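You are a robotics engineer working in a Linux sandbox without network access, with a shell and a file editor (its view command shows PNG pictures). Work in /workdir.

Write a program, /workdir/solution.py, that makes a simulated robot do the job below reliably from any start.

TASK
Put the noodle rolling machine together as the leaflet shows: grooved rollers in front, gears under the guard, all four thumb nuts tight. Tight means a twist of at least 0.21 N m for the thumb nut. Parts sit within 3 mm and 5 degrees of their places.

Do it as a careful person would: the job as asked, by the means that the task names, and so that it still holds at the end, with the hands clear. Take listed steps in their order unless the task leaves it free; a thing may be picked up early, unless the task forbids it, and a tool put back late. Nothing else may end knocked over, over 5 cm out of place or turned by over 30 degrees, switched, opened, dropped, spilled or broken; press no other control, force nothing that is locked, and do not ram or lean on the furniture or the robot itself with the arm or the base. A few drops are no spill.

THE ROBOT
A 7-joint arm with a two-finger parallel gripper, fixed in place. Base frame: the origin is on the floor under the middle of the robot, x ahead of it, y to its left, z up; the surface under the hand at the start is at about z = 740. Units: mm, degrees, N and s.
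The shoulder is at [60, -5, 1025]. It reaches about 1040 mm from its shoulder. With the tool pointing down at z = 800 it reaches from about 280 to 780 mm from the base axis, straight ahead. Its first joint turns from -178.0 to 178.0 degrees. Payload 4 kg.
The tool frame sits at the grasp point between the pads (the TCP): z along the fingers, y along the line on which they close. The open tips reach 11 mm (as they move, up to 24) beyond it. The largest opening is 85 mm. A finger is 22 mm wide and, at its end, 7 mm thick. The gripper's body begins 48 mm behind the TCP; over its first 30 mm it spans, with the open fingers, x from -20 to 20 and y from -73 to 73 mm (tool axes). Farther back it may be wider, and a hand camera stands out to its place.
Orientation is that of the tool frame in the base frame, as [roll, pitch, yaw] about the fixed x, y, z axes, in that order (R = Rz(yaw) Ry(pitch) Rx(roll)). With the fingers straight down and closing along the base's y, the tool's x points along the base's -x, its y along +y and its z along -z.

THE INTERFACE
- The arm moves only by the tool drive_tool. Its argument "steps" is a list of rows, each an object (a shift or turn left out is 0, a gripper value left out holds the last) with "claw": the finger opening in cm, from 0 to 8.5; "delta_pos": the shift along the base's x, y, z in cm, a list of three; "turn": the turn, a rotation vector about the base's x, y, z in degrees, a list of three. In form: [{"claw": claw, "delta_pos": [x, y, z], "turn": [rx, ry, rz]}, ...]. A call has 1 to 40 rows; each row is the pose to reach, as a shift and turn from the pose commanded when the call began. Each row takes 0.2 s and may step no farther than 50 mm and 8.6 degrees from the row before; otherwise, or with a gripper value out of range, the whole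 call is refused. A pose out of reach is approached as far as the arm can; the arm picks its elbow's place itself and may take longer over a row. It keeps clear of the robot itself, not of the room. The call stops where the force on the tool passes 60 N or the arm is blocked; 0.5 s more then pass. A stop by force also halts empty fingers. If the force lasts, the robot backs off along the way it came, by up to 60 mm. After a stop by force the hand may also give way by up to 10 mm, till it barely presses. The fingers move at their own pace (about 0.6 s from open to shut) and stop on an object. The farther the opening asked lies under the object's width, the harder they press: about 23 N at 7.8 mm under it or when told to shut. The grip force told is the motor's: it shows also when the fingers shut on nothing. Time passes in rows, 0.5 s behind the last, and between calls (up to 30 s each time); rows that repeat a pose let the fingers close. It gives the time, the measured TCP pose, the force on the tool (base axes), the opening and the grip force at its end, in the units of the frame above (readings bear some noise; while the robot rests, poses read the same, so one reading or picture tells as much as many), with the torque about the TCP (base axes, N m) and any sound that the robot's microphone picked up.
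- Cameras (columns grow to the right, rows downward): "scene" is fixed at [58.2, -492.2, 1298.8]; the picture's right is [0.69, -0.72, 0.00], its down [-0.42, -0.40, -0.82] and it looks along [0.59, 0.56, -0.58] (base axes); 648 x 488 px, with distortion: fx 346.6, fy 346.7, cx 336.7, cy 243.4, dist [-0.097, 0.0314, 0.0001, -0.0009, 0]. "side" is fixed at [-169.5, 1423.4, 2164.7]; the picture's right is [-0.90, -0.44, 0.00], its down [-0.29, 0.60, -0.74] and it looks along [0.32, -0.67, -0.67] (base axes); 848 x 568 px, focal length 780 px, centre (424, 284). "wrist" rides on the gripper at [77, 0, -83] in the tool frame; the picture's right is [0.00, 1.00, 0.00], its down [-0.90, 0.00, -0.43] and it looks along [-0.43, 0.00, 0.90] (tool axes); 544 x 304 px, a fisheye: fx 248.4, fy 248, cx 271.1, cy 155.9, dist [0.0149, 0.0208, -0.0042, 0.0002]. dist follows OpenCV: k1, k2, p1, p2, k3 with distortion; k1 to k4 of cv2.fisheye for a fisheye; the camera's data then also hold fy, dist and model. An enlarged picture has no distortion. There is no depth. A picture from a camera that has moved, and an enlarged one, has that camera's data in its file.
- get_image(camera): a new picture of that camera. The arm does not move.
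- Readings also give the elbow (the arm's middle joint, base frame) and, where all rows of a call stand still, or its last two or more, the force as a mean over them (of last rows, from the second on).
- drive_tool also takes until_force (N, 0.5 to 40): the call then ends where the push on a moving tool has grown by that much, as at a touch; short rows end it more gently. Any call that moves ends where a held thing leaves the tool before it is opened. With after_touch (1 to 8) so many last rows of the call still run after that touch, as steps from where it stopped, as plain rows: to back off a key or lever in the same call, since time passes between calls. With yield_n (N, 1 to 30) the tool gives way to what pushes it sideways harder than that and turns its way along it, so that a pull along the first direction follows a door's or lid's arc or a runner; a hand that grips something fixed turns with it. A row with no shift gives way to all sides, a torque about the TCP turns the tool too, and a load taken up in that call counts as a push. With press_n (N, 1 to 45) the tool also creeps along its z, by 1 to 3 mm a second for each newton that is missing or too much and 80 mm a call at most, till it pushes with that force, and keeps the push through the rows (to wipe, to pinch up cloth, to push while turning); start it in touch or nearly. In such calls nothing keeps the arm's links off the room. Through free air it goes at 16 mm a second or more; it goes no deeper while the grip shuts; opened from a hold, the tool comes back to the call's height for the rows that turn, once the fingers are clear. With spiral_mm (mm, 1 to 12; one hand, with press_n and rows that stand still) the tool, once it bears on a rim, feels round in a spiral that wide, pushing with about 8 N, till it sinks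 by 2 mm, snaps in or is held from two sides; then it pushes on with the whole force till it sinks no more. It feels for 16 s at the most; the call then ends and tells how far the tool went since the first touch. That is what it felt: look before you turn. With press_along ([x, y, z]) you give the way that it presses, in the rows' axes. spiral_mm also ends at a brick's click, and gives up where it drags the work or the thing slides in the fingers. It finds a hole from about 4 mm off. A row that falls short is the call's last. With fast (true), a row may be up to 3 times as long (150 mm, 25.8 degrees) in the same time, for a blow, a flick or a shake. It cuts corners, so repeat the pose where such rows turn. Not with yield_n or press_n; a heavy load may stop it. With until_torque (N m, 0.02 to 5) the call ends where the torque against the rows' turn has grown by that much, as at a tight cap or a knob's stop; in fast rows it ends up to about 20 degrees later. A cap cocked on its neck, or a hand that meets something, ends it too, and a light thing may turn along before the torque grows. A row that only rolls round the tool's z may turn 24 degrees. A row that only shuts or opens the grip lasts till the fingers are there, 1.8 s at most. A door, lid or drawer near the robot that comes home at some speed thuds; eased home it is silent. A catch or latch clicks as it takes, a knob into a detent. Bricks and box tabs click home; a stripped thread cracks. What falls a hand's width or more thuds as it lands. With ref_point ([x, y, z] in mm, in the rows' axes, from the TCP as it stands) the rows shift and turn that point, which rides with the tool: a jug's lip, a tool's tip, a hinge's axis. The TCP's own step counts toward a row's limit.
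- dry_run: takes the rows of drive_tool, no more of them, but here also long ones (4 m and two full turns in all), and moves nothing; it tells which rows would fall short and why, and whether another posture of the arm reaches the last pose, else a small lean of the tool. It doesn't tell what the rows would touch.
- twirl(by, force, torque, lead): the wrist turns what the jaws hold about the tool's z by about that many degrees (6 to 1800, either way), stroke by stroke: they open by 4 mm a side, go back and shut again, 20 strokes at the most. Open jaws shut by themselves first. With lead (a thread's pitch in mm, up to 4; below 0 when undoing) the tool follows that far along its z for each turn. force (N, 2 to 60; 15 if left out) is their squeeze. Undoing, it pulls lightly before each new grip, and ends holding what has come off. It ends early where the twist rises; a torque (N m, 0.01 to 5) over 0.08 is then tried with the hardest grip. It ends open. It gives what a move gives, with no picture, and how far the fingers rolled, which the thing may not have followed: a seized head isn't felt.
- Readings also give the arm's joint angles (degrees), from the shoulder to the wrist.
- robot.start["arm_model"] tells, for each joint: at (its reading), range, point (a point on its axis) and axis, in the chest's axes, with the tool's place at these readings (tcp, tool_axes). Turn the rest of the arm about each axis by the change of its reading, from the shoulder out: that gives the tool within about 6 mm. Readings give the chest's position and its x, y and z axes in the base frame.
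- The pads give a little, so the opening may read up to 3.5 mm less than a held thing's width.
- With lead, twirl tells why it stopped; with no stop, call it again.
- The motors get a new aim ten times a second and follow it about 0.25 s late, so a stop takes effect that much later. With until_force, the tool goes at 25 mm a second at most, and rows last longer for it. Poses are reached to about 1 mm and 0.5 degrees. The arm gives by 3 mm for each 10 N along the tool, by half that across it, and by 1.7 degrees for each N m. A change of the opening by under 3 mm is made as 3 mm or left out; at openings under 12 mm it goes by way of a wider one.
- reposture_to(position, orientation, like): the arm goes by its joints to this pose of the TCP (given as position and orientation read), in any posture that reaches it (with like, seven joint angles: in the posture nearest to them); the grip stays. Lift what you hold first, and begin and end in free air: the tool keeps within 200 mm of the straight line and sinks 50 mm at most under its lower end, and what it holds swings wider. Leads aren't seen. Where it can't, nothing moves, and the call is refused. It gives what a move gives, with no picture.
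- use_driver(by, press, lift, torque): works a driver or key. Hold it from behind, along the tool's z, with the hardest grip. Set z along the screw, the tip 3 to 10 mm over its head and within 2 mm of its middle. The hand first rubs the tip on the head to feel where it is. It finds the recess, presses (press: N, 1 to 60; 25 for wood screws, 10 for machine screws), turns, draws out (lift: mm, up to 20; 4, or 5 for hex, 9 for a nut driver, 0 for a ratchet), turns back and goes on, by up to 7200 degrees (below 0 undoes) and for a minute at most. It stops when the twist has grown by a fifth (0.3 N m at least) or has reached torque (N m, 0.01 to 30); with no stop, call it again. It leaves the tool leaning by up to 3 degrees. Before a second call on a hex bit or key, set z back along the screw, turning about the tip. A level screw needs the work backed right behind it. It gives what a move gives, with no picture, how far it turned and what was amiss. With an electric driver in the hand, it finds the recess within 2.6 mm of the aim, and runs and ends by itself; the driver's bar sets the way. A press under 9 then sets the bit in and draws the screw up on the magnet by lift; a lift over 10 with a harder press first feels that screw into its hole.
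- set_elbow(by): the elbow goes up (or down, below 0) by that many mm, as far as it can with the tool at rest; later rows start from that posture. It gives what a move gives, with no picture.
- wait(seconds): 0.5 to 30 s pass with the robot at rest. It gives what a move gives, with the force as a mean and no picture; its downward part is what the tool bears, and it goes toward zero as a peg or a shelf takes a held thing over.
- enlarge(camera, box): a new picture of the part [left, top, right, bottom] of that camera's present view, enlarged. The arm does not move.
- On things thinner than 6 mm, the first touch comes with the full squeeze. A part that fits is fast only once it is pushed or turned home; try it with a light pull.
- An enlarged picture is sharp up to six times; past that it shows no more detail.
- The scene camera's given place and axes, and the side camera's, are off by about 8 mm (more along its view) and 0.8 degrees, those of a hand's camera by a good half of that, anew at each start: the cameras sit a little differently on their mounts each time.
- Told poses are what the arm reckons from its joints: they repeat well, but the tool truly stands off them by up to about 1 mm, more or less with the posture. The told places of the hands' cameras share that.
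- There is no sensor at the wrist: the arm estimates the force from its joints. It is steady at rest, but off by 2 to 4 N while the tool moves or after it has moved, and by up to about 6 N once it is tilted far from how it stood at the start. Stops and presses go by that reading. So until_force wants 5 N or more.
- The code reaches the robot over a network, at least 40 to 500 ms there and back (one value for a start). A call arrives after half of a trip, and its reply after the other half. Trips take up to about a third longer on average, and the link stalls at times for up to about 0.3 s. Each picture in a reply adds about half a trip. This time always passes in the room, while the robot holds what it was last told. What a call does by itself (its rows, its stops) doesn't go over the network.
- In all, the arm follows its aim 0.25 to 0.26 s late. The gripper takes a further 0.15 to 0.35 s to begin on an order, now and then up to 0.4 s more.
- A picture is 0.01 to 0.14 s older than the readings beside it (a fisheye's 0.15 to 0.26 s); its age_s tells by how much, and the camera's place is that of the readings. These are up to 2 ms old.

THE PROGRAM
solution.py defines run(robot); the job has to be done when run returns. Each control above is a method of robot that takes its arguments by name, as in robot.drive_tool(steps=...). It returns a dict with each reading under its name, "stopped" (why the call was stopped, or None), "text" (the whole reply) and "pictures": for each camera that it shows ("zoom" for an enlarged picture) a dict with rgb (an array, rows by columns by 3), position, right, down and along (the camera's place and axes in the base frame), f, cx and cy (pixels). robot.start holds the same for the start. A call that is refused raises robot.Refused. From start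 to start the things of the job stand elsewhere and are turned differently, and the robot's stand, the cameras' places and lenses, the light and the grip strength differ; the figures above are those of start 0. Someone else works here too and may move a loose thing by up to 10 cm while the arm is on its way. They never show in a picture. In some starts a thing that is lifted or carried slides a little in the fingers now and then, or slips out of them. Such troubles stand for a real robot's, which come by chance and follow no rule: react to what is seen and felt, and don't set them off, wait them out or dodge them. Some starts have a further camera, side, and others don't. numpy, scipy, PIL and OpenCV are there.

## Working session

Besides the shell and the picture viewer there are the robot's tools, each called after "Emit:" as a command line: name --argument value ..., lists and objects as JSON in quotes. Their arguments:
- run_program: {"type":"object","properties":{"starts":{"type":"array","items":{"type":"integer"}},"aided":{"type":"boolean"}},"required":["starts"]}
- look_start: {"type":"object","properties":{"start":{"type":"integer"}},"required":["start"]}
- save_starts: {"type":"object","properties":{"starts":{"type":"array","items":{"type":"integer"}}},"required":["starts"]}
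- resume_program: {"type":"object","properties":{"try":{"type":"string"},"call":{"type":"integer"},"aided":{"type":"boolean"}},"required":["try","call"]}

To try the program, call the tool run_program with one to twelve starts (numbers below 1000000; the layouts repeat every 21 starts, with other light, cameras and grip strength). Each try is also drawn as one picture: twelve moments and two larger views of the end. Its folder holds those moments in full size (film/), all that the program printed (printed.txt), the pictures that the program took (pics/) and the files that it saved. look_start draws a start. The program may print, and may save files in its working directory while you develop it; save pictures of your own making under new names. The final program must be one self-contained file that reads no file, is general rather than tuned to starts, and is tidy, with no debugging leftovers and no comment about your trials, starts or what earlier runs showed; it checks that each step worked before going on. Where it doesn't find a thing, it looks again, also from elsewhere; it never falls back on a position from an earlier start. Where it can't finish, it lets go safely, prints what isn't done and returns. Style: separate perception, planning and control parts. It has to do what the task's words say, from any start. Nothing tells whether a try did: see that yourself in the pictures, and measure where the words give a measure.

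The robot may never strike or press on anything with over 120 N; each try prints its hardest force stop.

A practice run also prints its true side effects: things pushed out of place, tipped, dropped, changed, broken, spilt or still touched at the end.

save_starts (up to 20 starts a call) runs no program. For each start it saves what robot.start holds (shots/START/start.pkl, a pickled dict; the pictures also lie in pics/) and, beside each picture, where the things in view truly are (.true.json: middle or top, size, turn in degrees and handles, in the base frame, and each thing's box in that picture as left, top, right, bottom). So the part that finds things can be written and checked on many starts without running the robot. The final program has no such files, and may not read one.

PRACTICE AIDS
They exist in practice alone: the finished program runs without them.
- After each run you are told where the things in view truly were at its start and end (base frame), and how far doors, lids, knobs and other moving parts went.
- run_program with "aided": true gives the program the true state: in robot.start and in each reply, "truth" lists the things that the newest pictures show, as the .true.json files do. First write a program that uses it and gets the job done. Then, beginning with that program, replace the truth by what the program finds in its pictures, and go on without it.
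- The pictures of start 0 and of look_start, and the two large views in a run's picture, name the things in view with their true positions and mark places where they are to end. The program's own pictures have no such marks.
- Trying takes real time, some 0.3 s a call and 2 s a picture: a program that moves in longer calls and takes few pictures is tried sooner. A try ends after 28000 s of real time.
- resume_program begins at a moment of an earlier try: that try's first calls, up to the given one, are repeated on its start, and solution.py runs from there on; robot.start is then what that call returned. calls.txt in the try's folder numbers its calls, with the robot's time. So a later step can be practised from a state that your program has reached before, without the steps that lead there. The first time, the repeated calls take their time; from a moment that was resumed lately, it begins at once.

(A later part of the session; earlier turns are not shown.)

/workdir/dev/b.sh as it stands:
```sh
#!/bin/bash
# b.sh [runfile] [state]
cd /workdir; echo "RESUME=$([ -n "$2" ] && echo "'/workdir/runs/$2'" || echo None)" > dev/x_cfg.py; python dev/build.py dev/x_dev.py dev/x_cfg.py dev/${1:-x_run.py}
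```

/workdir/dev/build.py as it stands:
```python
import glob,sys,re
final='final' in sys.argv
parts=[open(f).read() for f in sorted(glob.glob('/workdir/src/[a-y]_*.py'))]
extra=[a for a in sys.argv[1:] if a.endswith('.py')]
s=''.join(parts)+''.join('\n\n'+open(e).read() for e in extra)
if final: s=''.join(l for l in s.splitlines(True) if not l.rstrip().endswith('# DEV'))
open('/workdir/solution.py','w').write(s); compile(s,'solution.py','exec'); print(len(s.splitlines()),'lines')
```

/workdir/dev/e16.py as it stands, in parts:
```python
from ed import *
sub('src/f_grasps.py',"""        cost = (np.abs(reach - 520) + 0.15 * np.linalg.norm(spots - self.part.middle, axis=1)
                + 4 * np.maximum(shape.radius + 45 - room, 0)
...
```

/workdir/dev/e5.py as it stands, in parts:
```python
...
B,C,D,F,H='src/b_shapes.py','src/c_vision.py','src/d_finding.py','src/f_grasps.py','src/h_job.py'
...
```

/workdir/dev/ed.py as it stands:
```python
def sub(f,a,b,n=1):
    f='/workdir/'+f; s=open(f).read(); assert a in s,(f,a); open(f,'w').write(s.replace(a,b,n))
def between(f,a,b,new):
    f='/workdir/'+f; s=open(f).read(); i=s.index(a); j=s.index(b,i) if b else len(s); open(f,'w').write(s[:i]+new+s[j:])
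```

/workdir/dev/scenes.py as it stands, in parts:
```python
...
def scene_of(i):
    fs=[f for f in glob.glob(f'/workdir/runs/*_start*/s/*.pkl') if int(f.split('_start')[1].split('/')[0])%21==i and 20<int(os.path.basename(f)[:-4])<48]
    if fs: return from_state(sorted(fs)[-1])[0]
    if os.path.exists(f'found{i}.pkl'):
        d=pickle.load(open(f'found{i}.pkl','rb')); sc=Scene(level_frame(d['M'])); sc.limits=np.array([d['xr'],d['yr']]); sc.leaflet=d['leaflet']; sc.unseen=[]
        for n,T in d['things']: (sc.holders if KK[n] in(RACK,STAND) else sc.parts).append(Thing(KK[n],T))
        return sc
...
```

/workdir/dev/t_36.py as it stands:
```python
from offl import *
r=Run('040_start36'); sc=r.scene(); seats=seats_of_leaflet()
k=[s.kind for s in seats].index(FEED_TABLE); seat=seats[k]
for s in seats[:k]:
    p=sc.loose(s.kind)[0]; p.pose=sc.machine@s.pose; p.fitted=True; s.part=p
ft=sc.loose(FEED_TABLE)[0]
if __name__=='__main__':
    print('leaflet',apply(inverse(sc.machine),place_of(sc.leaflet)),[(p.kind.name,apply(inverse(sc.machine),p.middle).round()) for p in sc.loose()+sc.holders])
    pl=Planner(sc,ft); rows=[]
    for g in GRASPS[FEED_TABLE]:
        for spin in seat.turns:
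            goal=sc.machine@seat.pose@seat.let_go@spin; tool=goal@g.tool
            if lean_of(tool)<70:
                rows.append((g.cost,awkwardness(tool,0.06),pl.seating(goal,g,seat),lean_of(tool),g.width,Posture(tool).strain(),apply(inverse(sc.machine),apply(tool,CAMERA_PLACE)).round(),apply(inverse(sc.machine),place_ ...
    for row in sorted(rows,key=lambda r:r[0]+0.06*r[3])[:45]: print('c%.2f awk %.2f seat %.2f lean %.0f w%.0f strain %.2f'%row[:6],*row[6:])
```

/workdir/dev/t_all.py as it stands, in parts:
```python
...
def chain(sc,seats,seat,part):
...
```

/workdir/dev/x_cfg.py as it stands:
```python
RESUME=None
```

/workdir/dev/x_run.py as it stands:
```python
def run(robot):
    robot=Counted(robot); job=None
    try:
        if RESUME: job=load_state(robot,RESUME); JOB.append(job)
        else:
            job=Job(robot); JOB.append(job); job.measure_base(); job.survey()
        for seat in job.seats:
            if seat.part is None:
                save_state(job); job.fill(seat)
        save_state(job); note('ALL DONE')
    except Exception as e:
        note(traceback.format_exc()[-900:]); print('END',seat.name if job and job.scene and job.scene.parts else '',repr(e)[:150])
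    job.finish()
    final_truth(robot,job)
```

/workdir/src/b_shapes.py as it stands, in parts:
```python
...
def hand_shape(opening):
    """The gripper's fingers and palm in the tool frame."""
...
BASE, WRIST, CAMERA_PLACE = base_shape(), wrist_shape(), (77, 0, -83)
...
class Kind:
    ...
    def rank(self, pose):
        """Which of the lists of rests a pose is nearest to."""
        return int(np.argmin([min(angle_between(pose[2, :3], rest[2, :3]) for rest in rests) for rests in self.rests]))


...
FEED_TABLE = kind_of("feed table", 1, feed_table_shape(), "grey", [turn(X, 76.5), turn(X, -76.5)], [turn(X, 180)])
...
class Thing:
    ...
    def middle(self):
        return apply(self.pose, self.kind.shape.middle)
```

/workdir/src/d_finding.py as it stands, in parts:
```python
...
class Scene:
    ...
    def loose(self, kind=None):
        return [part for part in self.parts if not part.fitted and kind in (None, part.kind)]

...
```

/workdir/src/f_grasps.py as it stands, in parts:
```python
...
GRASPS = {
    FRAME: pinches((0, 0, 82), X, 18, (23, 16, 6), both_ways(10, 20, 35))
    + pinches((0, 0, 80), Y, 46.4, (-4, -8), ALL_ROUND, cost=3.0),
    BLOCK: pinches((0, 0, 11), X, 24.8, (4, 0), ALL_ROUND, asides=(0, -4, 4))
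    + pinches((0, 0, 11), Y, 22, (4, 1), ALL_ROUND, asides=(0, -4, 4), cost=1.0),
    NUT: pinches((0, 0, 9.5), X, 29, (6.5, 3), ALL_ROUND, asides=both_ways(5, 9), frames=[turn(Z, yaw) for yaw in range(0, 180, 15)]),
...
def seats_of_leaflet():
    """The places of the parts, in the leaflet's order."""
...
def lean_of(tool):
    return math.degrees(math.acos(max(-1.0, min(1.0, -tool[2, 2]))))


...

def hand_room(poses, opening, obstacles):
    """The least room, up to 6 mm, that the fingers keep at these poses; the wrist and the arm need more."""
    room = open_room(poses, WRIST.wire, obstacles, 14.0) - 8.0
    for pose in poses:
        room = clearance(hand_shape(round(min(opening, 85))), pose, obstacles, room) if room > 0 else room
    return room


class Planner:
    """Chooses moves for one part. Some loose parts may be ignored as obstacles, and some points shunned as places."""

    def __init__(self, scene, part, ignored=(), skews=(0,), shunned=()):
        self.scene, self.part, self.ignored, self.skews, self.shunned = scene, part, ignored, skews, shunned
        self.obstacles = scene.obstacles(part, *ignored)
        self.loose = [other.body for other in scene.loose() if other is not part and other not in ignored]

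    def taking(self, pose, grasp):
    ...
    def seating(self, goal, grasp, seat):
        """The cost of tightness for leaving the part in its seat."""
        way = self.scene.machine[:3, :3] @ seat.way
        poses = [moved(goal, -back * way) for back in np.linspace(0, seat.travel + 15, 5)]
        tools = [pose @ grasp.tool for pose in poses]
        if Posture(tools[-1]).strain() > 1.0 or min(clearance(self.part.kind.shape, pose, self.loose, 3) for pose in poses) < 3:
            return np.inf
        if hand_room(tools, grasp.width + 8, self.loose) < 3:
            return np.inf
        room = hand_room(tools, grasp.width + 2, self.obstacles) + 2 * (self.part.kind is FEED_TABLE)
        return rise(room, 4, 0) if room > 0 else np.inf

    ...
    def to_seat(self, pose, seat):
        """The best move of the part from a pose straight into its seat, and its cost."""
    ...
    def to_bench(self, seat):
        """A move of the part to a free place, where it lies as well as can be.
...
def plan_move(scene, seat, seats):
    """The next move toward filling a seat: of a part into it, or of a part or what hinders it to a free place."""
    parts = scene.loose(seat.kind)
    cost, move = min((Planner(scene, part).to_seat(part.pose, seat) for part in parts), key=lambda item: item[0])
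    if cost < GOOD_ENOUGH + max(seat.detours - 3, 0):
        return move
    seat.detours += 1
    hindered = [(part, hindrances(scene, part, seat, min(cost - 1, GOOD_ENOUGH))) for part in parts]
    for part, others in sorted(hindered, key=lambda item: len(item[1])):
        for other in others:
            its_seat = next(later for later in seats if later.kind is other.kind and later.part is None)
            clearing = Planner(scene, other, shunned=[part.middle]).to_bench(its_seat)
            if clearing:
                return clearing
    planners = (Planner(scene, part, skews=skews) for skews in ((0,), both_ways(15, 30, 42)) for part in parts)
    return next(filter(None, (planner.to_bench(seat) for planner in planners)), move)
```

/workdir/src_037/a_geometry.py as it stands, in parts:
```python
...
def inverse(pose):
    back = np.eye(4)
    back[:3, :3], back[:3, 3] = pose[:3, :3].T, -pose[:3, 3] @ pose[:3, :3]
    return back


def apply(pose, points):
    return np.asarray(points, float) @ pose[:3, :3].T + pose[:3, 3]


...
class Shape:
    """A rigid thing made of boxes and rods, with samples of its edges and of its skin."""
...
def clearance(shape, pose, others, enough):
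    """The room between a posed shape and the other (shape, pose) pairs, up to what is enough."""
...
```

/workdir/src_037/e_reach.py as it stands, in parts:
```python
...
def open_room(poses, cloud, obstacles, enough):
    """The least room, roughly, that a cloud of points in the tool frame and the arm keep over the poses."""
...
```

```bash
cd /workdir/dev; cat > t_36b.py <<'E'
from t_36 import *
pl=Planner(sc,ft); seen=set()
for g in GRASPS[FEED_TABLE]:
    goal=sc.machine@seat.pose@seat.let_go; tool=goal@g.tool
    cam=apply(inverse(sc.machine),apply(tool,CAMERA_PLACE)).round()
    if lean_of(tool)<50 and g.width==53 and cam[1]<20 and g.cost<2.4 and tuple(cam) not in seen:
        seen.add(tuple(cam)); H=hand_shape(55); out=[]
        for s in seats[:k]:
            c=clearance(H,tool,[s.part.body],6)
            if c<4:
                per=[(round(float(clearance(Shape([so],step=2.0),tool,[s.part.body],6)),1),i) for i,so in enumerate(H.solids)]
                out.append((s.name,round(float(c),1),[p for p in sorted(per) if p[0]<2]))
        print('c%.2f lean %.0f'%(g.cost,lean_of(tool)),cam,'wrist %.1f'%(open_room([tool],WRIST.wire,pl.obstacles,30)-8),out)
E
export OMP_NUM_THREADS=1; timeout 550 python t_36b.py; cd ../runs; grep -h -A14 "feed table <-.*seat" 039_start29/log.txt 039_start40/log.txt | cut -c1-170; ls 039_start29/d | grep -E "_5[45][0-9]_|_56[0-4]_"; ls 039_start40/d | grep -E "_5[456][0-9]_"
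```

```text
c0.00 lean 45 [ 90.  15. 194.] wrist -1.7 [('drive roller', -5.6, [(-5.6, 11), (-1.4, 12), (0.1, 10)]), ('rear left nut', -8.7, [(-8.7, 0), (-6.6, 16), (-5.3, 1), (-1.0, 15), (-0.9, 17)])]
c0.00 lean 30 [ 90. -17. 194.] wrist 4.4 [('drive roller', -4.6, [(-4.6, 11), (0.5, 10)])]
c0.00 lean 15 [ 89. -49. 186.] wrist 22.0 [('drive roller', -3.4, [(-3.4, 11), (0.6, 10)])]
c0.00 lean 4 [ 88. -77. 169.] wrist 22.0 [('drive roller', -2.3, [(-2.3, 11), (0.8, 10)])]
c0.00 lean 16 [  87. -100.  146.] wrist 9.4 [('drive roller', -3.4, [(-3.4, 11), (0.6, 10)])]
c0.00 lean 30 [  85. -116.  117.] wrist -1.7 [('drive roller', -4.6, [(-4.6, 11), (0.5, 10)])]
c0.00 lean 30 [ 90.  17. 194.] wrist 4.4 [('drive roller', -4.6, [(-4.6, 3), (0.5, 2)])]
c2.00 lean 45 [  82. -124.   86.] wrist 3.4 [('drive roller', -5.6, [(-5.6, 11), (-1.4, 12), (0.1, 10)]), ('rear right nut', -8.7, [(-8.7, 0), (-6.6, 16), (-5.3, 1), (-1.0, 15), (-0.9, 17)])]
c0.00 lean 45 [ 90. -15. 194.] wrist -1.7 [('drive roller', -5.6, [(-5.6, 3), (-1.4, 4), (0.1, 2)]), ('rear right nut', -8.7, [(-8.7, 0), (-6.6, 8), (-5.3, 1), (-1.0, 7), (-0.9, 9)])]
c0.25 lean 45 [ 90.  12. 191.] wrist -5.6 [('drive roller', -6.2, [(-6.2, 11), (-4.9, 12), (0.1, 10), (0.5, 13)]), ('left bar', 1.2, [(1.2, 1)]), ('rear left nut', -9.3, [(-9.3, 0), (-9.3, 1), (-6.6, 16), (-4.5, 17)])]
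c0.25 lean 30 [ 90. -20. 189.] wrist 0.8 [('drive roller', -6.1, [(-6.1, 11), (-2.2, 12), (0.1, 10)])]
c0.25 lean 15 [ 89. -50. 180.] wrist 20.8 [('drive roller', -6.0, [(-6.0, 11), (0.1, 10), (0.3, 12)])]
c0.25 lean 4 [ 88. -77. 164.] wrist 22.0 [('drive roller', -5.3, [(-5.3, 11), (0.1, 10), (1.8, 12)])]
c0.25 lean 16 [ 86. -99. 141.] wrist 5.0 [('drive roller', -6.0, [(-6.0, 11), (0.1, 10), (0.3, 12)])]
c0.25 lean 30 [  84. -113.  113.] wrist -4.5 [('drive roller', -6.1, [(-6.1, 11), (-2.2, 12), (0.1, 10)])]
c2.25 lean 45 [  82. -120.   82.] wrist -0.1 [('drive roller', -6.2, [(-6.2, 11), (-4.9, 12), (0.1, 10), (0.5, 13)]), ('right bar', 1.2, [(1.2, 1)]), ('rear right nut', -9.3, [(-9.3, 0), (-9.3, 1), (-6.6, 16), (-4.5, 17)])]
c0.25 lean 45 [ 90. -12. 191.] wrist -5.6 [('drive roller', -6.2, [(-6.2, 3), (-4.9, 4), (0.1, 2), (0.5, 5)]), ('right bar', 1.2, [(1.2, 1)]), ('rear right nut', -9.3, [(-9.3, 0), (-9.3, 1), (-6.6, 8), (-4.5, 9)])]
[540] feed table <- feed table [507.55 256.35 770.93] seat w 53 67.0 lean 30 skew 0 t 1425.2
[543]   see feed table 0.82 [ 0.27  1.08 -0.05  0.03  0.02  0.01]
[545]   at grasp [ 0.6   0.59 -0.51  0.07 -0.16 -0.09] None
[546]   closed 52.8 31.8 [ 0.71  0.31 -0.92  0.07 -0.06 -0.09] [-0.6  2.4  2.4]
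[552]   hold 0.91 [ 0.93  0.36 -0.72  0.29 -0.39  0.11] width 52.8 F [ 1.7  1.  -1.9]
[553]   machine [-0.26  0.44  0.63  0.01  0.02 -0.06]
[560]   aimed [-0.14 -0.35 -1.13 -0.18 -0.16 -0.02]
[561]     push left 1.4 off [-0.81  0.02 -1.21] F [1.2 1.6 0.4] row 8: force
[564]   inspect 0.94 [-0.47 -0.94 -0.21 -0.01 -0.05  2.09]
[569]     push left -0.3 off [-0.34 -0.41 -0.33] F [ 1.3  2.3 -0.1] None
[572]   inspect 0.88 [-0.28 -0.6  -0.09 -0.02  0.   -0.21]
[572] gear guard <- gear guard [766.97 381.43 786.52] bench w 18.8 32.8 lean 20 skew 0 t 1490.8
[575]   see gear guard 0.96 [ 0.24 -1.06 -0.07  0.   -0.05 -0.06]
[577]   at grasp [ 0.2   0.56 -0.3  -0.17 -0.29 -0.14] None
[578]   closed 18.9 31.9 [ 0.15  0.43 -0.32 -0.27 -0.29 -0.14] [-0.1  1.6  2.6]
--
[546] feed table <- feed table [572.7  -78.67 771.49] seat w 53 67.0 lean 0 skew 0 t 1498.1
[549]   see feed table 0.94 [ 1.23 -0.56 -0.5   0.   -0.01  0.01]
[551]   at grasp [ 0.11 -0.34 -0.    0.    0.25 -0.33] None
[552]   closed 53.3 39.6 [ 0.06 -0.25 -0.4   0.    0.25 -0.23] [-1.7 -2.8 -1. ]
[556]   hold 1.00 [-0.15 -0.1   0.38  0.13 -0.66  0.12] width 53.3 F [-1.1 -3.2 -2.1]
[557]   machine [ 0.3   0.39  0.68  0.05 -0.15  0.01]
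[562]   aimed [-0.41 -0.51 -0.45  0.09 -0.16 -0.05]
[563]     push left -2.3 off [-0.33  0.47  2.34] F [ 0.3 -2.  -1.8] None
[566]   inspect 0.91 [-0.35 -0.25 -0.32  0.   -0.04  1.91]
[566] gear guard <- gear guard [ 630.33 -181.88  786.54] seat w 18.8 32.8 lean 0 skew 0 t 1543.2
[569]   see gear guard 0.88 [ 0.08  0.54 -0.1  -0.06 -0.06 -0.11]
[571]   at grasp [-0.01  0.05  0.03 -0.03  0.35 -0.04] None
[572]   closed 18.9 39.3 [-0.11  0.04 -0.07 -0.03  0.35 -0.04] [-0.4 -2.8 -1. ]
[575]   hold 0.95 [ 0.43 -0.16 -0.41 -0.01 -0.55  0.05] width 18.9 F [-0.4 -2.2 -2.1]
[576]   machine [-0.65  0.41 -0.86  0.    0.    0.01]
078_540_see.pkl
079_543_see.pkl
080_552_hold.pkl
081_553_machine.pkl
082_564_inspect.pkl
080_541_hold.pkl
081_546_see.pkl
082_549_see.pkl
083_556_hold.pkl
084_557_machine.pkl
085_566_inspect.pkl
086_569_see.pkl
```

```bash
cd /workdir/dev; cat > e20.py <<'E'
from ed import *
F='src/f_grasps.py'
between(F,'def hand_room(','class Planner','''def hand_room(poses, opening, obstacles, leeway=0.0):
    """The least room, up to 6 mm, that the fingers keep at these poses, with some leeway; the wrist and the arm need more."""
    room = open_room(poses, WRIST.wire, obstacles, 14.0) - 8.0
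    for pose in poses:
        room = clearance(hand_shape(round(min(opening, 85))), pose, obstacles, room - leeway) + leeway if room > 0 else room
    return room


''')
sub(F,'''        room = hand_room(tools, grasp.width + 2, self.obstacles) + 2 * (self.part.kind is FEED_TABLE)
''','''        leeway = 3.8 * (self.part.kind is FEED_TABLE)  # the fingers taper where they pass the roller
        room = hand_room(tools, grasp.width + 2, self.obstacles, leeway)
''')
sub(F,'''    return next(filter(None, (planner.to_bench(seat) for planner in planners)), move)''','''    detour = next(filter(None, (planner.to_bench(seat) for planner in planners)), None)
    if detour and move and seat.kind.rank(detour.goal) == 0:
        return detour if Planner(scene, detour.part).to_seat(detour.goal, seat)[0] < cost - 0.5 else move
    return detour or move''')
E
python e20.py; cat scenes.py t_15.py | head -60; cat > t_ftall.py <<'E'
from t_all import *
for i in map(int,sys.argv[1:]):
    sc=scene_of(i); seats=seats_of_leaflet(); k=[s.kind for s in seats].index(FEED_TABLE)
    for s in seats[:k]:
        p=sc.loose(s.kind)[0]; p.pose=sc.machine@s.pose; p.fitted=True; s.part=p
    part=sc.loose(FEED_TABLE)[0]
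    print(i,part.middle.round(),chain(sc,seats,seats[k],part),'%.1f'%Planner(sc,part).to_seat(part.pose,seats[k])[0],flush=True)
E
export OMP_NUM_THREADS=1; timeout 500 python t_ftall.py $(seq 0 10) > o1.txt 2>&1 & timeout 500 python t_ftall.py $(seq 11 20) > o2.txt 2>&1; wait; cat o1.txt o2.txt
```

```text
from lib import *
KK={k.name:k for k in PARTS+[RACK,STAND]}
def from_state(f):
    d=pickle.load(open(f,'rb')); sc=Scene(d['machine']); sc.limits,sc.leaflet,sc.unseen=d['limits'],d['leaflet'],[]
    sc.parts=[Thing(KK[n],p,ft) for n,p,ft in d['parts']]; sc.holders=[Thing(KK[n],p) for n,p,ft in d['holders']]
    seats=seats_of_leaflet()
    for s,i in zip(seats,d['seats']): s.part=None if i is None else sc.parts[i]
    return sc,seats,d
def scene_of(i):
    fs=[f for f in glob.glob(f'/workdir/runs/*_start*/s/*.pkl') if int(f.split('_start')[1].split('/')[0])%21==i and 20<int(os.path.basename(f)[:-4])<48]
    if fs: return from_state(sorted(fs)[-1])[0]
    if os.path.exists(f'found{i}.pkl'):
        d=pickle.load(open(f'found{i}.pkl','rb')); sc=Scene(level_frame(d['M'])); sc.limits=np.array([d['xr'],d['yr']]); sc.leaflet=d['leaflet']; sc.unseen=[]
        for n,T in d['things']: (sc.holders if KK[n] in(RACK,STAND) else sc.parts).append(Thing(KK[n],T))
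        return sc
def top(sc,extra=(),s=0.42):
    im=np.full((int(900*s),int(1400*s),3),255,np.uint8); B=inverse(sc.bench)
    px=lambda P:(np.stack([700-apply(B,P)[:,1],500-apply(B,P)[:,0]],1)*s).astype(np.int32)
    for sh,T,c in [(a,b,(0,0,0)) for a,b in sc.bodies()]+[(a,b,(255,0,0)) for a,b in extra]:
        for so in (sh.solids[:1] if sh is LEAFLET else sh.solids): cv2.polylines(im,[cv2.convexHull(px(apply(T,so.wire(10))))],True,c,1)
    (x0,x1),(y0,y1)=sc.limits; cv2.polylines(im,[px(apply(sc.bench,[(x0,y0,0),(x0,y1,0),(x1,y1,0),(x1,y0,0)]))],True,(0,150,0),1)
    c=px(SHOULDER[None])[0]
    for r in(720,900): cv2.circle(im,tuple(map(int,c)),int(r*s),(0,0,255),1)
    return im
if __name__=='__main__':
    ims=[]
    for i in range(21):
        sc=scene_of(i)
        if sc is None: print(i,'none'); continue
        w=sc.loose(WHEEL)[0]; print(i,len(sc.parts),'wheel bench xy',apply(inverse(sc.bench),place_of(w.pose)),'axis',w.pose[:3,0],'z',w.pose[:3,2],'rel az %.0f'%wrap(bearing(w.pose[:3,0])-bearing(w.middle-SHOULDER)),sc.limits.ravel())
        if i in (0,1,2,7,9,14,17,19,6):
            im=top(sc); cv2.putText(im,str(i),(5,20),0,0.7,(255,0,0),2); ims.append(im)
    mont(ims,'/workdir/pics/a.png',3)
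from scenes import *
def say(sc,mv): print('None' if mv is None else (mv.part.kind.name, apply(inverse(sc.bench),mv.part.middle), 'seat' if mv.seat else apply(inverse(sc.bench),place_of(mv.goal)), mv.grasp.width, round(lean_of(mv.part.pose@mv.grasp.tool)), round(lean_of(mv.goal@mv.grasp.tool)), mv.goal[2,:3], mv.grasp.skew))
if __name__=='__main__':
    sc,seats,d=from_state('/workdir/runs/032_start15/s/42.pkl')
    t=time.time(); say(sc,plan_move(sc,seats[0],seats)); print(time.time()-t)
    sc,seats,d=from_state('/workdir/runs/032_start8/s/301.pkl')
    seat=[s for s in seats if s.part is None][0]
    sc.loose(BAR)[0].perched=True
    t=time.time(); say(sc,plan_rescue(sc,seats)); say(sc,plan_move(sc,seat,seats)); print(time.time()-t)
    print(inverse(sc.machine)@sc.loose(BAR)[0].pose)
    f='/workdir/runs/032_start8/d/050_245_hold.pkl'
    v,B,O=load_dump(f); tool=v.screens[0][1]; shape,pose=B[0]
    orig=tool@inverse(twist(np.array([21.22,-0.03,4.15,0.23,7.76,0.88])))@inverse(tool)@pose
    t=time.time(); p,m=fit_in_hand(BAR,orig,v,tool); print(m,untwist(inverse(tool)@p@inverse(orig)@tool),time.time()-t)
    sc,seats,d=from_state('/workdir/runs/032_start8/s/236.pkl')
    part=min(sc.loose(BAR),key=lambda p:abs(p.middle[0]-398))
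    say(sc,Planner(sc,part).lay_down(Grasp(inverse(p)@tool,17.8,0)))
0 [747. 486. 771.]  [w3 sk0 30/30 1s] [w53 sk0 15/15 0s] 2.9
1 [630. 389. 771.]  [w53 sk0 0/4 0s] 1.5
2 [867. 519. 771.]  [w53 sk0 60/60 0s] [w53 sk0 0/4 0s] 1.0
3 [805. 492. 773.]  [w53 sk0 45/45 1s] [w53 sk0 0/4 0s] 0.9
4 [234. 865. 772.]  [w3 sk0 30/30 12s] [hand wheel w16 sk0 3/5 1s] [w53 sk0 0/4 0s] 1.3
5 [ 966. -163.  771.]  [w53 sk0 60/60 0s] [w53 sk0 0/4 0s] 0.9
6 [ 897. -236.  771.]  [w3 sk0 30/30 0s] [w53 sk0 0/4 0s] 0.9
7 [307. 637. 771.]  [w53 sk0 15/15 2s] [w53 sk0 0/4 0s] 1.3
8 [234. 843. 771.]  [w3 sk0 30/30 0s] [w53 sk0 0/4 0s] 1.3
Traceback (most recent call last):
  File "/workdir/dev/t_ftall.py", line 5, in <module>
    p=sc.loose(s.kind)[0]; p.pose=sc.machine@s.pose; p.fitted=True; s.part=p
      ~~~~~~~~~~~~~~~~^^^
IndexError: list index out of range
11 [764. 541. 770.]  [w3 sk0 30/30 0s] [w53 sk0 0/4 0s] 0.9
12 [771. 547. 771.]  [w3 sk-15 30/30 1s] [w53 sk0 0/4 0s] 0.9
13 [791. 555. 771.]  [w53 sk0 45/45 1s] [w53 sk0 0/4 0s] 0.9
14 [880. 449. 771.]  [w53 sk0 45/45 0s] [w53 sk0 0/4 0s] 1.0
15 [238. 873. 771.]  [w53 sk0 60/60 0s] [w53 sk0 0/4 0s] 1.3
16 [299. 811. 771.]  [w3 sk0 30/30 0s] [w53 sk0 0/4 0s] 1.0
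17 [310. 640. 771.]  [w53 sk0 15/15 2s] [w53 sk0 0/4 0s] 1.3
Traceback (most recent call last):
  File "/workdir/dev/t_ftall.py", line 5, in <module>
    p=sc.loose(s.kind)[0]; p.pose=sc.machine@s.pose; p.fitted=True; s.part=p
      ~~~~~~~~~~~~~~~~^^^
IndexError: list index out of range
```

```bash
cd /workdir/runs/040_start37; cat > /workdir/dev/tl.py <<'E'
import glob,json,os,sys
import numpy as np
R='/workdir/runs/'+sys.argv[1]
fs=sorted(glob.glob(R+'/pics/*_zoom.json'),key=lambda f:int(os.path.basename(f).split('_')[0]))
calls=[l.split() for l in open(R+'/calls.txt') if 'enlarge' in l]
for f,c in list(zip(fs,calls))[int(sys.argv[2]):]:
    j=json.load(open(f))
    if j['f']<1500: print(os.path.basename(f)[:-10],c[0],c[1],*np.round(j['position']).astype(int),'f%d'%j['f'],end=' | ')
E
python /workdir/dev/tl.py 040_start37 16; grep -n reposture calls.txt
```

```text
055 44 101.8 427 595 959 f783 | 066 52 120.9 779 304 973 f526 | 073 57 129.4 754 264 1009 f788 | 077 61 135.4 761 302 1120 f452 | 080 63 138.8 756 250 1115 f449 | 083 66 145.3 684 292 987 f499 | 091 72 157.6 424 534 1073 f328 | 092 73 157.8 424 534 1073 f477 | 107 86 191.1 421 534 980 f393 | 111 89 197.0 504 553 922 f403 | 120 97 209.3 517 541 905 f306 | 125 102 217.3 511 550 900 f357 | 131 107 229.4 634 453 998 f511 | 138 113 242.0 696 279 949 f336 | 144 118 249.9 685 286 996 f510 | 147 121 253.1 709 273 986 f499 | 154 127 265.2 535 422 1074 f329 | 155 128 265.3 535 422 1074 f482 | 164 136 290.6 533 422 980 f394 | 169 140 298.4 61 578 943 f402 | 176 147 312.2 352 456 1004 f260 | 177 148 312.5 352 456 1004 f350 | 191 160 336.8 351 454 945 f319 | 194 163 342.4 158 657 943 f400 | 201 169 354.6 394 497 1002 f260 | 202 170 354.8 394 497 1003 f349 | 215 182 378.9 393 497 944 f316 | 218 185 384.7 110 618 943 f400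 | 225 191 397.4 352 455 1002 f259 | 226 192 397.6 352 455 1002 f324 | 237 202 415.8 350 453 976 f317 | 241 206 426.2 304 578 943 f368 | 248 212 438.5 503 388 1003 f246 | 249 213 438.7 503 388 1003 f329 | 255 219 452.6 502 387 977 f302 | 265 228 473.1 402 513 1023 f1094 | 266 229 473.2 402 513 1023 f726 | 273 236 485.5 402 515 1004 f1085 | 283 245 506.2 445 556 1023 f1094 | 284 246 506.4 445 556 1023 f727 | 292 253 519.0 444 556 1004 f1088 | 301 262 536.7 513 401 1026 f1131 | 302 263 536.9 513 401 1026 f736 | 312 272 550.7 512 403 1008 f1114 | 322 282 569.7 534 423 1043 f1131 | 323 283 569.8 534 423 1043 f767 | 333 292 584.4 522 412 1021 f1097 | 337 296 591.5 578 98 933 f553 | 343 302 603.7 422 534 1020 f351 | 344 303 603.9 422 534 1020 f320 | 356 314 621.2 422 534 1019 f427 | 359 317 627.5 424 209 932 f549 | 366 323 640.1 535 422 1019 f351 | 367 324 640.3 535 422 1019 f320 | 372 329 651.6 534 424 1018 f424 | 384 340 676.5 342 508 1016 f1014 | 385 341 676.7 342 508 1016 f291 | 435 388 823.9 252 465 1031 f1005 | 447 399 851.4 435 602 1016 f1008 | 448 400 851.5 435 602 1016 f356 | 497 446 1003.5 348 563 1032 f1013 | 507 456 1029.8 454 396 1017 f1014 | 508 457 1030.0 454 396 1017 f299 | 556 502 1174.0 377 375 1032 f1014 | 566 512 1199.6 547 489 1016 f1015 | 567 513 1199.7 547 489 1016 f296 | 616 560 1353.3 470 468 1032 f1023 | 621 564 1362.0 342 762 999 f666 | 628 571 1379.4 616 145 960 f415 | 633 576 1387.2 596 109 1000 f671 | 636 579 1394.2 694 84 906 f603 | 642 585 1410.5 403 566 956 f382 | 643 586 1410.9 403 566 956 f336 | 653 596 1425.9 381 594 933 f512 | 657 599 1435.5 796 172 1021 f705 | 664 606 1450.4 554 105 972 f484 | 669 611 1458.4 553 120 1021 f706 | 673 615 1467.3 554 242 1010 f692 | 679 621 1477.9 568 390 1089 f477 | 680 622 1478.0 568 390 1089 f513 | 697 639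 1505.6 596 359 1008 f562 | 702 643 1514.4 658 98 964 f767 | 708 649 1529.6 395 606 1037 f532 | 709 650 1529.8 395 606 1037 f780 | 724 665 1555.0 423 578 1024 f610 | 2:2 7.4 s reposture_to
```

```bash
cd /workdir/dev; export OMP_NUM_THREADS=1; timeout 300 python t_ftall.py 10 19 20; ./b.sh x_run.py; cd ..; python -c "import solution"
```

```text
10 [253. 884. 771.]  [w53 sk-15 45/45 1s] [w53 sk0 0/4 0s] 0.9
19 [736. 569. 771.]  [w53 sk0 45/45 1s] [w53 sk0 0/4 0s] 1.2
20 [733. 564. 771.]  [w53 sk0 45/45 1s] [w53 sk0 0/4 0s] 0.9
2523 lines
```

Emit:
run_program --starts '[38,36,37,30,20,25,18]' --aided true

```text
start 38: the program ran to its end; ended at 1702 s after 720 calls; force stops 0; side effects: none; picture: runs/041_start38/film.png
truly, at the start (base frame, mm): side frame middle [562.0, 394.0, 787.0], turned -56.0 degrees; clamp bar middle [433.0, 193.0, 746.0], turned 49.0 degrees; side frame middle [605.0, 345.0, 787.0], turned -44.0 degrees; clamp bar middle [425.0, 300.0, 746.0], turned 64.0 degrees; grooved roller middle [47.0, 588.0, 764.0], turned -34.0 degrees; grooved roller middle [82.0, 639.0, 764.0], turned -34.0 degrees; smooth roller middle [116.0, 691.0, 764.0], turned -34.0 degrees; drive roller middle [138.0, 751.0, 764.0], turned -34.0 degrees; bearing block middle [289.0, 381.0, 751.0], turned 133.0 degrees; bearing block middle [771.0, 260.0, 751.0], turned -21.0 degrees; bearing block middle [318.0, 294.0, 751.0], turned -170.0 degrees; bearing block middle [624.0, 53.0, 751.0], turned -58.0 degrees; gear guard middle [765.0, 418.0, 786.0], turned 28.0 degrees; feed table middle [311.0, 641.0, 771.0], turned 63.0 degrees; hand wheel middle [196.0, 784.0, 782.0], turned 164.0 degrees; thumb nut middle [505.0, 203.0, 747.0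], turned -31.0 degrees
truly, at the end (base frame, mm): side frame middle [297.0, 551.0, 801.0], turned -45.0 degrees; clamp bar middle [410.0, 439.0, 854.0], turned 135.0 degrees; side frame middle [410.0, 439.0, 801.0], turned -45.0 degrees; clamp bar middle [297.0, 550.0, 854.0], turned 135.0 degrees; grooved roller middle [336.0, 470.0, 819.0], turned -45.0 degrees; grooved roller middle [336.0, 470.0, 788.0], turned -45.0 degrees; smooth roller middle [379.0, 511.0, 788.0], turned -45.0 degrees; drive roller middle [368.0, 524.0, 819.0], turned -45.0 degrees; bearing block middle [276.0, 529.0, 836.0], turned 135.0 degrees; bearing block middle [388.0, 418.0, 836.0], turned 135.0 degrees; bearing block middle [319.0, 572.0, 836.0], turned -45.0 degrees; bearing block middle [431.0, 460.0, 836.0], turned -45.0 degrees; gear guard middle [432.0, 417.0, 800.0], turned -45.0 degrees; feed table middle [409.0, 550.0, 785.0], turned -47.0 degrees; hand wheel middle [289.0, 603.0, 819.0], turned -45.0 degrees; thumb nut middle [251.0, 504.0, 868.0], turned 85.0 degrees
calib 8 8 [-4.98  6.1   2.03  0.08 -0.17 -0.07  2.47 -0.22 -8.67 -0.41  0.29 -0.22] rms 1.21
calib 8 8 [ 0.01  0.02  0.01  0.01 -0.   -0.02  0.04 -0.11  0.03 -0.02 -0.01  0.02] rms 1.12
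Trying again: the smooth roller slipped out of the fingers.
Trying again: the drive roller slipped out of the fingers.
Trying again: the hand wheel lies otherwise than it seemed.
Trying again: the hand wheel slipped out of the fingers.
Trying again: the hand wheel isn't where it was.

start 36: the program ran to its end; ended at 1772 s after 653 calls; force stops 0; side effects: none; picture: runs/041_start36/film.png
truly, at the start (base frame, mm): side frame middle [567.0, 360.0, 787.0], turned -77.0 degrees; clamp bar middle [293.0, 343.0, 746.0], turned -134.0 degrees; side frame middle [702.0, 218.0, 787.0], turned -142.0 degrees; clamp bar middle [429.0, 231.0, 746.0], turned 69.0 degrees; grooved roller middle [29.0, 612.0, 764.0], turned -57.0 degrees; grooved roller middle [81.0, 646.0, 764.0], turned -57.0 degrees; smooth roller middle [133.0, 680.0, 764.0], turned -57.0 degrees; drive roller middle [176.0, 727.0, 764.0], turned -57.0 degrees; bearing block middle [615.0, 207.0, 751.0], turned 134.0 degrees; bearing block middle [643.0, 99.0, 751.0], turned -44.0 degrees; bearing block middle [493.0, 277.0, 751.0], turned -171.0 degrees; bearing block middle [449.0, 105.0, 751.0], turned 121.0 degrees; gear guard middle [751.0, 406.0, 786.0], turned -63.0 degrees; feed table middle [238.0, 873.0, 771.0], turned 117.0 degrees; hand wheel middle [250.0, 560.0, 782.0], turned 139.0 degrees; thumb nut middle [494.0, 133.0, 747.0], turned -53.0 degrees
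truly, at the end (base frame, mm): side frame middle [298.0, 551.0, 801.0], turned -45.0 degrees; clamp bar middle [410.0, 439.0, 854.0], turned -45.0 degrees; side frame middle [409.0, 439.0, 801.0], turned -45.0 degrees; clamp bar middle [298.0, 552.0, 854.0], turned 135.0 degrees; grooved roller middle [335.0, 472.0, 819.0], turned -45.0 degrees; grooved roller middle [336.0, 471.0, 788.0], turned -45.0 degrees; smooth roller middle [377.0, 514.0, 788.0], turned -45.0 degrees; drive roller middle [367.0, 525.0, 819.0], turned -45.0 degrees; bearing block middle [388.0, 418.0, 836.0], turned 134.0 degrees; bearing block middle [276.0, 530.0, 836.0], turned -45.0 degrees; bearing block middle [320.0, 572.0, 836.0], turned -45.0 degrees; bearing block middle [432.0, 460.0, 836.0], turned 135.0 degrees; gear guard middle [431.0, 416.0, 800.0], turned -45.0 degrees; feed table middle [408.0, 549.0, 785.0], turned -45.0 degrees; hand wheel middle [289.0, 603.0, 819.0], turned -45.0 degrees; thumb nut middle [456.0, 486.0, 868.0], turned 79.0 degrees
calib 8 8 [-4.79 -2.32  3.67  0.41  0.72 -0.47 -1.98  0.16 -6.84 -0.34  0.01  0.01] rms 1.48
calib 8 8 [-0.04  0.01 -0.12  0.02  0.03  0.15 -0.45  0.02  0.26  0.02  0.08 -0.13] rms 1.31
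Trying again: the hand wheel isn't where it was.

start 37: the program ran to its end; ended at 276 s after 141 calls; force stops 0; side effects: none; picture: runs/041_start37/film.png
truly, at the start (base frame, mm): side frame middle [612.0, 270.0, 787.0], turned -73.0 degrees; clamp bar middle [372.0, 266.0, 746.0], turned -137.0 degrees; side frame middle [592.0, 474.0, 787.0], turned 48.0 degrees; clamp bar middle [537.0, 163.0, 746.0], turned 33.0 degrees; grooved roller middle [111.0, 520.0, 764.0], turned -51.0 degrees; grooved roller middle [159.0, 559.0, 764.0], turned -51.0 degrees; smooth roller middle [207.0, 598.0, 764.0], turned -51.0 degrees; drive roller middle [245.0, 650.0, 764.0], turned -51.0 degrees; bearing block middle [809.0, 58.0, 751.0], turned 61.0 degrees; bearing block middle [479.0, 112.0, 751.0], turned 124.0 degrees; bearing block middle [547.0, 7.0, 751.0], turned -131.0 degrees; bearing block middle [717.0, 6.0, 751.0], turned 68.0 degrees; gear guard middle [753.0, 165.0, 786.0], turned 104.0 degrees; feed table middle [299.0, 812.0, 771.0], turned 157.0 degrees; hand wheel middle [325.0, 487.0, 782.0], turned 131.0 degrees; thumb nut middle [522.0, 69.0, 747.0], turned -75.0 degrees
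truly, at the end (base frame, mm): side frame middle [368.0, 480.0, 801.0], turned -45.0 degrees; clamp bar middle [372.0, 266.0, 746.0], turned -137.0 degrees; side frame middle [592.0, 475.0, 787.0], turned 48.0 degrees; clamp bar middle [537.0, 163.0, 746.0], turned 33.0 degrees; grooved roller middle [111.0, 520.0, 764.0], turned -51.0 degrees; grooved roller middle [159.0, 559.0, 764.0], turned -51.0 degrees; smooth roller middle [207.0, 598.0, 764.0], turned -51.0 degrees; drive roller middle [245.0, 650.0, 764.0], turned -51.0 degrees; bearing block middle [809.0, 58.0, 751.0], turned 61.0 degrees; bearing block middle [479.0, 112.0, 751.0], turned 124.0 degrees; bearing block middle [547.0, 7.0, 751.0], turned -131.0 degrees; bearing block middle [717.0, 6.0, 751.0], turned 68.0 degrees; gear guard middle [753.0, 165.0, 786.0], turned 105.0 degrees; feed table middle [299.0, 812.0, 771.0], turned 157.0 degrees; hand wheel middle [740.0, 212.0, 782.0], turned 149.0 degrees; thumb nut middle [522.0, 69.0, 747.0], turned -75.0 degrees
calib 8 8 [ 1.88 -2.56 -2.07  0.56 -0.09 -0.6  -5.17  3.11  1.07 -0.25  0.17  0.23] rms 0.94
calib 8 8 [-0.01  0.08  0.09  0.05  0.   -0.07  0.1  -0.27  0.06 -0.05 -0.01  0.08] rms 0.93
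Trying again: the hand wheel isn't where it was.
Trying again: no free path.
Trying again: no free path.
Trying again: no free path.
Trying again: no free path.
Trying again: no free path.
Trying again: no free path.
Trying again: no free path.
Trying again: no free path.
Trying again: no free path.
Trying again: no free path.
Trying again: no free path.
Trying again: no free path.
Trying again: no free path.
Trying again: no free path.
END right frame Impasse("the right frame couldn't be fitted")

start 30: the program ran to its end; ended at 1418 s after 624 calls; force stops 0; side effects: none; picture: runs/041_start30/film.png
truly, at the start (base frame, mm): side frame middle [652.0, 240.0, 787.0], turned -45.0 degrees; clamp bar middle [389.0, 184.0, 746.0], turned 83.0 degrees; side frame middle [685.0, 190.0, 787.0], turned -42.0 degrees; clamp bar middle [502.0, 110.0, 746.0], turned 114.0 degrees; grooved roller middle [121.0, 423.0, 764.0], turned -37.0 degrees; grooved roller middle [159.0, 473.0, 764.0], turned -37.0 degrees; smooth roller middle [197.0, 522.0, 764.0], turned -37.0 degrees; drive roller middle [222.0, 581.0, 764.0], turned -37.0 degrees; bearing block middle [419.0, 531.0, 751.0], turned -22.0 degrees; bearing block middle [796.0, 74.0, 751.0], turned -154.0 degrees; bearing block middle [644.0, -138.0, 751.0], turned -58.0 degrees; bearing block middle [564.0, 404.0, 751.0], turned -163.0 degrees; gear guard middle [681.0, 91.0, 786.0], turned -51.0 degrees; feed table middle [256.0, 689.0, 771.0], turned -41.0 degrees; hand wheel middle [475.0, 815.0, 782.0], turned -65.0 degrees; thumb nut middle [541.0, 39.0, 747.0], turned -31.0 degrees
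truly, at the end (base frame, mm): side frame middle [368.0, 409.0, 801.0], turned -45.0 degrees; clamp bar middle [480.0, 299.0, 854.0], turned 135.0 degrees; side frame middle [480.0, 298.0, 801.0], turned -45.0 degrees; clamp bar middle [369.0, 409.0, 854.0], turned 135.0 degrees; grooved roller middle [406.0, 330.0, 819.0], turned -45.0 degrees; grooved roller middle [405.0, 329.0, 788.0], turned -45.0 degrees; smooth roller middle [449.0, 372.0, 788.0], turned -45.0 degrees; drive roller middle [440.0, 380.0, 819.0], turned -45.0 degrees; bearing block middle [390.0, 430.0, 836.0], turned -45.0 degrees; bearing block middle [502.0, 319.0, 836.0], turned 135.0 degrees; bearing block middle [346.0, 388.0, 836.0], turned -45.0 degrees; bearing block middle [460.0, 276.0, 836.0], turned -45.0 degrees; gear guard middle [501.0, 275.0, 800.0], turned -45.0 degrees; feed table middle [479.0, 408.0, 785.0], turned 136.0 degrees; hand wheel middle [358.0, 462.0, 819.0], turned -45.0 degrees; thumb nut middle [415.0, 456.0, 868.0], turned 121.0 degrees
calib 8 8 [-10.63  12.77   8.64   0.91   0.49   0.76   1.01  -3.36  -5.34  -0.14  -0.29   0.25] rms 1.38
calib 8 8 [-0.05  0.07  0.14  0.03  0.02  0.   -0.07  0.11 -0.31  0.01  0.01  0.01] rms 1.12

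start 20: the program ran to its end; ended at 1639 s after 672 calls; force stops 0; side effects: none; picture: runs/041_start20/film.png
truly, at the start (base frame, mm): side frame middle [650.0, 42.0, 787.0], turned -56.0 degrees; clamp bar middle [355.0, 16.0, 746.0], turned 0.0 degrees; side frame middle [655.0, -96.0, 787.0], turned -81.0 degrees; clamp bar middle [405.0, -11.0, 746.0], turned 3.0 degrees; grooved roller middle [420.0, 488.0, 764.0], turned -90.0 degrees; grooved roller middle [482.0, 487.0, 764.0], turned -90.0 degrees; smooth roller middle [544.0, 487.0, 764.0], turned -90.0 degrees; drive roller middle [606.0, 502.0, 764.0], turned -90.0 degrees; bearing block middle [637.0, 353.0, 751.0], turned 80.0 degrees; bearing block middle [545.0, -218.0, 751.0], turned -68.0 degrees; bearing block middle [624.0, -224.0, 751.0], turned 21.0 degrees; bearing block middle [494.0, -312.0, 751.0], turned 69.0 degrees; gear guard middle [611.0, -168.0, 786.0], turned 93.0 degrees; feed table middle [733.0, 567.0, 771.0], turned -123.0 degrees; hand wheel middle [535.0, 310.0, 782.0], turned 101.0 degrees; thumb nut middle [460.0, -56.0, 747.0], turned -108.0 degrees
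truly, at the end (base frame, mm): side frame middle [550.0, 279.0, 801.0], turned -90.0 degrees; clamp bar middle [550.0, 122.0, 854.0], turned -90.0 degrees; side frame middle [550.0, 121.0, 801.0], turned -90.0 degrees; clamp bar middle [551.0, 280.0, 854.0], turned 90.0 degrees; grooved roller middle [519.0, 196.0, 819.0], turned -90.0 degrees; grooved roller middle [520.0, 196.0, 788.0], turned -90.0 degrees; smooth roller middle [580.0, 196.0, 788.0], turned -90.0 degrees; drive roller middle [581.0, 212.0, 819.0], turned -90.0 degrees; bearing block middle [581.0, 120.0, 836.0], turned -90.0 degrees; bearing block middle [519.0, 120.0, 836.0], turned -90.0 degrees; bearing block middle [581.0, 279.0, 836.0], turned 90.0 degrees; bearing block middle [520.0, 278.0, 836.0], turned 90.0 degrees; gear guard middle [550.0, 90.0, 800.0], turned -90.0 degrees; feed table middle [628.0, 201.0, 785.0], turned 91.0 degrees; hand wheel middle [580.0, 323.0, 819.0], turned -90.0 degrees; thumb nut middle [616.0, 279.0, 868.0], turned -34.0 degrees
calib 8 8 [-3.1  -0.08  6.85  0.58 -0.02  0.23 -3.8   0.06 -6.3   0.23 -0.2   0.13] rms 1.01
calib 8 8 [-0.    0.06  0.02  0.03 -0.   -0.01  0.07 -0.05  0.04 -0.01 -0.01  0.02] rms 0.93
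Trying again: the hand wheel isn't where it was.
Trying again: the grasp on the thumb nut failed.
Trying again: the thumb nut slipped out of the fingers.

start 25: the program ran to its end; ended at 1751 s after 636 calls; force stops 0; side effects: none; picture: runs/041_start25/film.png
truly, at the start (base frame, mm): side frame middle [541.0, 345.0, 787.0], turned -36.0 degrees; clamp bar middle [391.0, 246.0, 746.0], turned -137.0 degrees; side frame middle [621.0, 341.0, 787.0], turned -45.0 degrees; clamp bar middle [452.0, 261.0, 746.0], turned 49.0 degrees; grooved roller middle [25.0, 598.0, 764.0], turned -44.0 degrees; grooved roller middle [67.0, 643.0, 764.0], turned -44.0 degrees; smooth roller middle [110.0, 688.0, 764.0], turned -44.0 degrees; drive roller middle [142.0, 743.0, 764.0], turned -44.0 degrees; bearing block middle [644.0, 214.0, 751.0], turned 54.0 degrees; bearing block middle [627.0, 271.0, 751.0], turned -5.0 degrees; bearing block middle [462.0, 570.0, 751.0], turned 117.0 degrees; bearing block middle [351.0, 222.0, 751.0], turned -11.0 degrees; gear guard middle [718.0, 292.0, 786.0], turned -170.0 degrees; feed table middle [233.0, 866.0, 771.0], turned -160.0 degrees; hand wheel middle [420.0, 611.0, 782.0], turned -126.0 degrees; thumb nut middle [484.0, 166.0, 747.0], turned -50.0 degrees
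truly, at the end (base frame, mm): side frame middle [410.0, 439.0, 801.0], turned -45.0 degrees; clamp bar middle [409.0, 438.0, 854.0], turned -45.0 degrees; side frame middle [298.0, 551.0, 801.0], turned -45.0 degrees; clamp bar middle [298.0, 551.0, 854.0], turned 135.0 degrees; grooved roller middle [336.0, 471.0, 819.0], turned -45.0 degrees; grooved roller middle [336.0, 471.0, 788.0], turned -45.0 degrees; smooth roller middle [378.0, 513.0, 788.0], turned -45.0 degrees; drive roller middle [370.0, 522.0, 819.0], turned -45.0 degrees; bearing block middle [320.0, 572.0, 836.0], turned 135.0 degrees; bearing block middle [276.0, 530.0, 836.0], turned -45.0 degrees; bearing block middle [432.0, 460.0, 836.0], turned 135.0 degrees; bearing block middle [389.0, 417.0, 836.0], turned -44.0 degrees; gear guard middle [432.0, 417.0, 800.0], turned -45.0 degrees; feed table middle [408.0, 550.0, 785.0], turned 134.0 degrees; hand wheel middle [289.0, 603.0, 819.0], turned -45.0 degrees; thumb nut middle [456.0, 486.0, 868.0], turned 78.0 degrees
calib 8 8 [11.14 -8.18  8.54  0.55 -0.52  0.79  0.78  2.75  5.53 -0.27  0.16  0.07] rms 1.87
calib 8 8 [ 0.07  0.04 -0.05  0.02 -0.03 -0.02  0.09 -0.12  0.12 -0.02 -0.01  0.02] rms 0.9

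start 18: the program ran to its end; ended at 1431 s after 620 calls; force stops 0; side effects: none; picture: runs/041_start18/film.png
truly, at the start (base frame, mm): side frame middle [578.0, 22.0, 787.0], turned 139.0 degrees; clamp bar middle [348.0, -44.0, 746.0], turned -16.0 degrees; side frame middle [582.0, -101.0, 787.0], turned -96.0 degrees; clamp bar middle [287.0, -55.0, 746.0], turned 178.0 degrees; grooved roller middle [346.0, 453.0, 764.0], turned -93.0 degrees; grooved roller middle [408.0, 450.0, 764.0], turned -93.0 degrees; smooth roller middle [470.0, 447.0, 764.0], turned -93.0 degrees; drive roller middle [533.0, 460.0, 764.0], turned -93.0 degrees; bearing block middle [435.0, -125.0, 751.0], turned -148.0 degrees; bearing block middle [644.0, 185.0, 751.0], turned -50.0 degrees; bearing block middle [456.0, -343.0, 751.0], turned -137.0 degrees; bearing block middle [358.0, 180.0, 751.0], turned -160.0 degrees; gear guard middle [542.0, -248.0, 786.0], turned 141.0 degrees; feed table middle [672.0, 598.0, 771.0], turned 90.0 degrees; hand wheel middle [623.0, 333.0, 782.0], turned 162.0 degrees; thumb nut middle [338.0, -158.0, 747.0], turned -16.0 degrees
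truly, at the end (base frame, mm): side frame middle [500.0, 121.0, 801.0], turned 90.0 degrees; clamp bar middle [500.0, 279.0, 854.0], turned -90.0 degrees; side frame middle [500.0, 279.0, 801.0], turned -90.0 degrees; clamp bar middle [500.0, 121.0, 854.0], turned -90.0 degrees; grooved roller middle [470.0, 196.0, 788.0], turned -90.0 degrees; grooved roller middle [470.0, 196.0, 819.0], turned -90.0 degrees; smooth roller middle [530.0, 197.0, 788.0], turned -90.0 degrees; drive roller middle [530.0, 211.0, 819.0], turned -90.0 degrees; bearing block middle [470.0, 121.0, 836.0], turned -90.0 degrees; bearing block middle [470.0, 280.0, 836.0], turned -90.0 degrees; bearing block middle [530.0, 279.0, 836.0], turned -90.0 degrees; bearing block middle [531.0, 120.0, 836.0], turned -90.0 degrees; gear guard middle [500.0, 90.0, 800.0], turned -90.0 degrees; feed table middle [578.0, 200.0, 785.0], turned 91.0 degrees; hand wheel middle [530.0, 322.0, 819.0], turned -90.0 degrees; thumb nut middle [566.0, 121.0, 868.0], turned 83.0 degrees
calib 5 8 [  4.22 -34.86  -1.47  -0.79  -0.37  -0.33  -2.25  -2.99   3.49  -0.14   0.21   0.17] rms 0.62
calib 8 8 [-0.19 -0.13  0.45 -0.02  0.03 -0.04  0.35  0.03 -0.46 -0.02 -0.03  0.05] rms 0.83
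```

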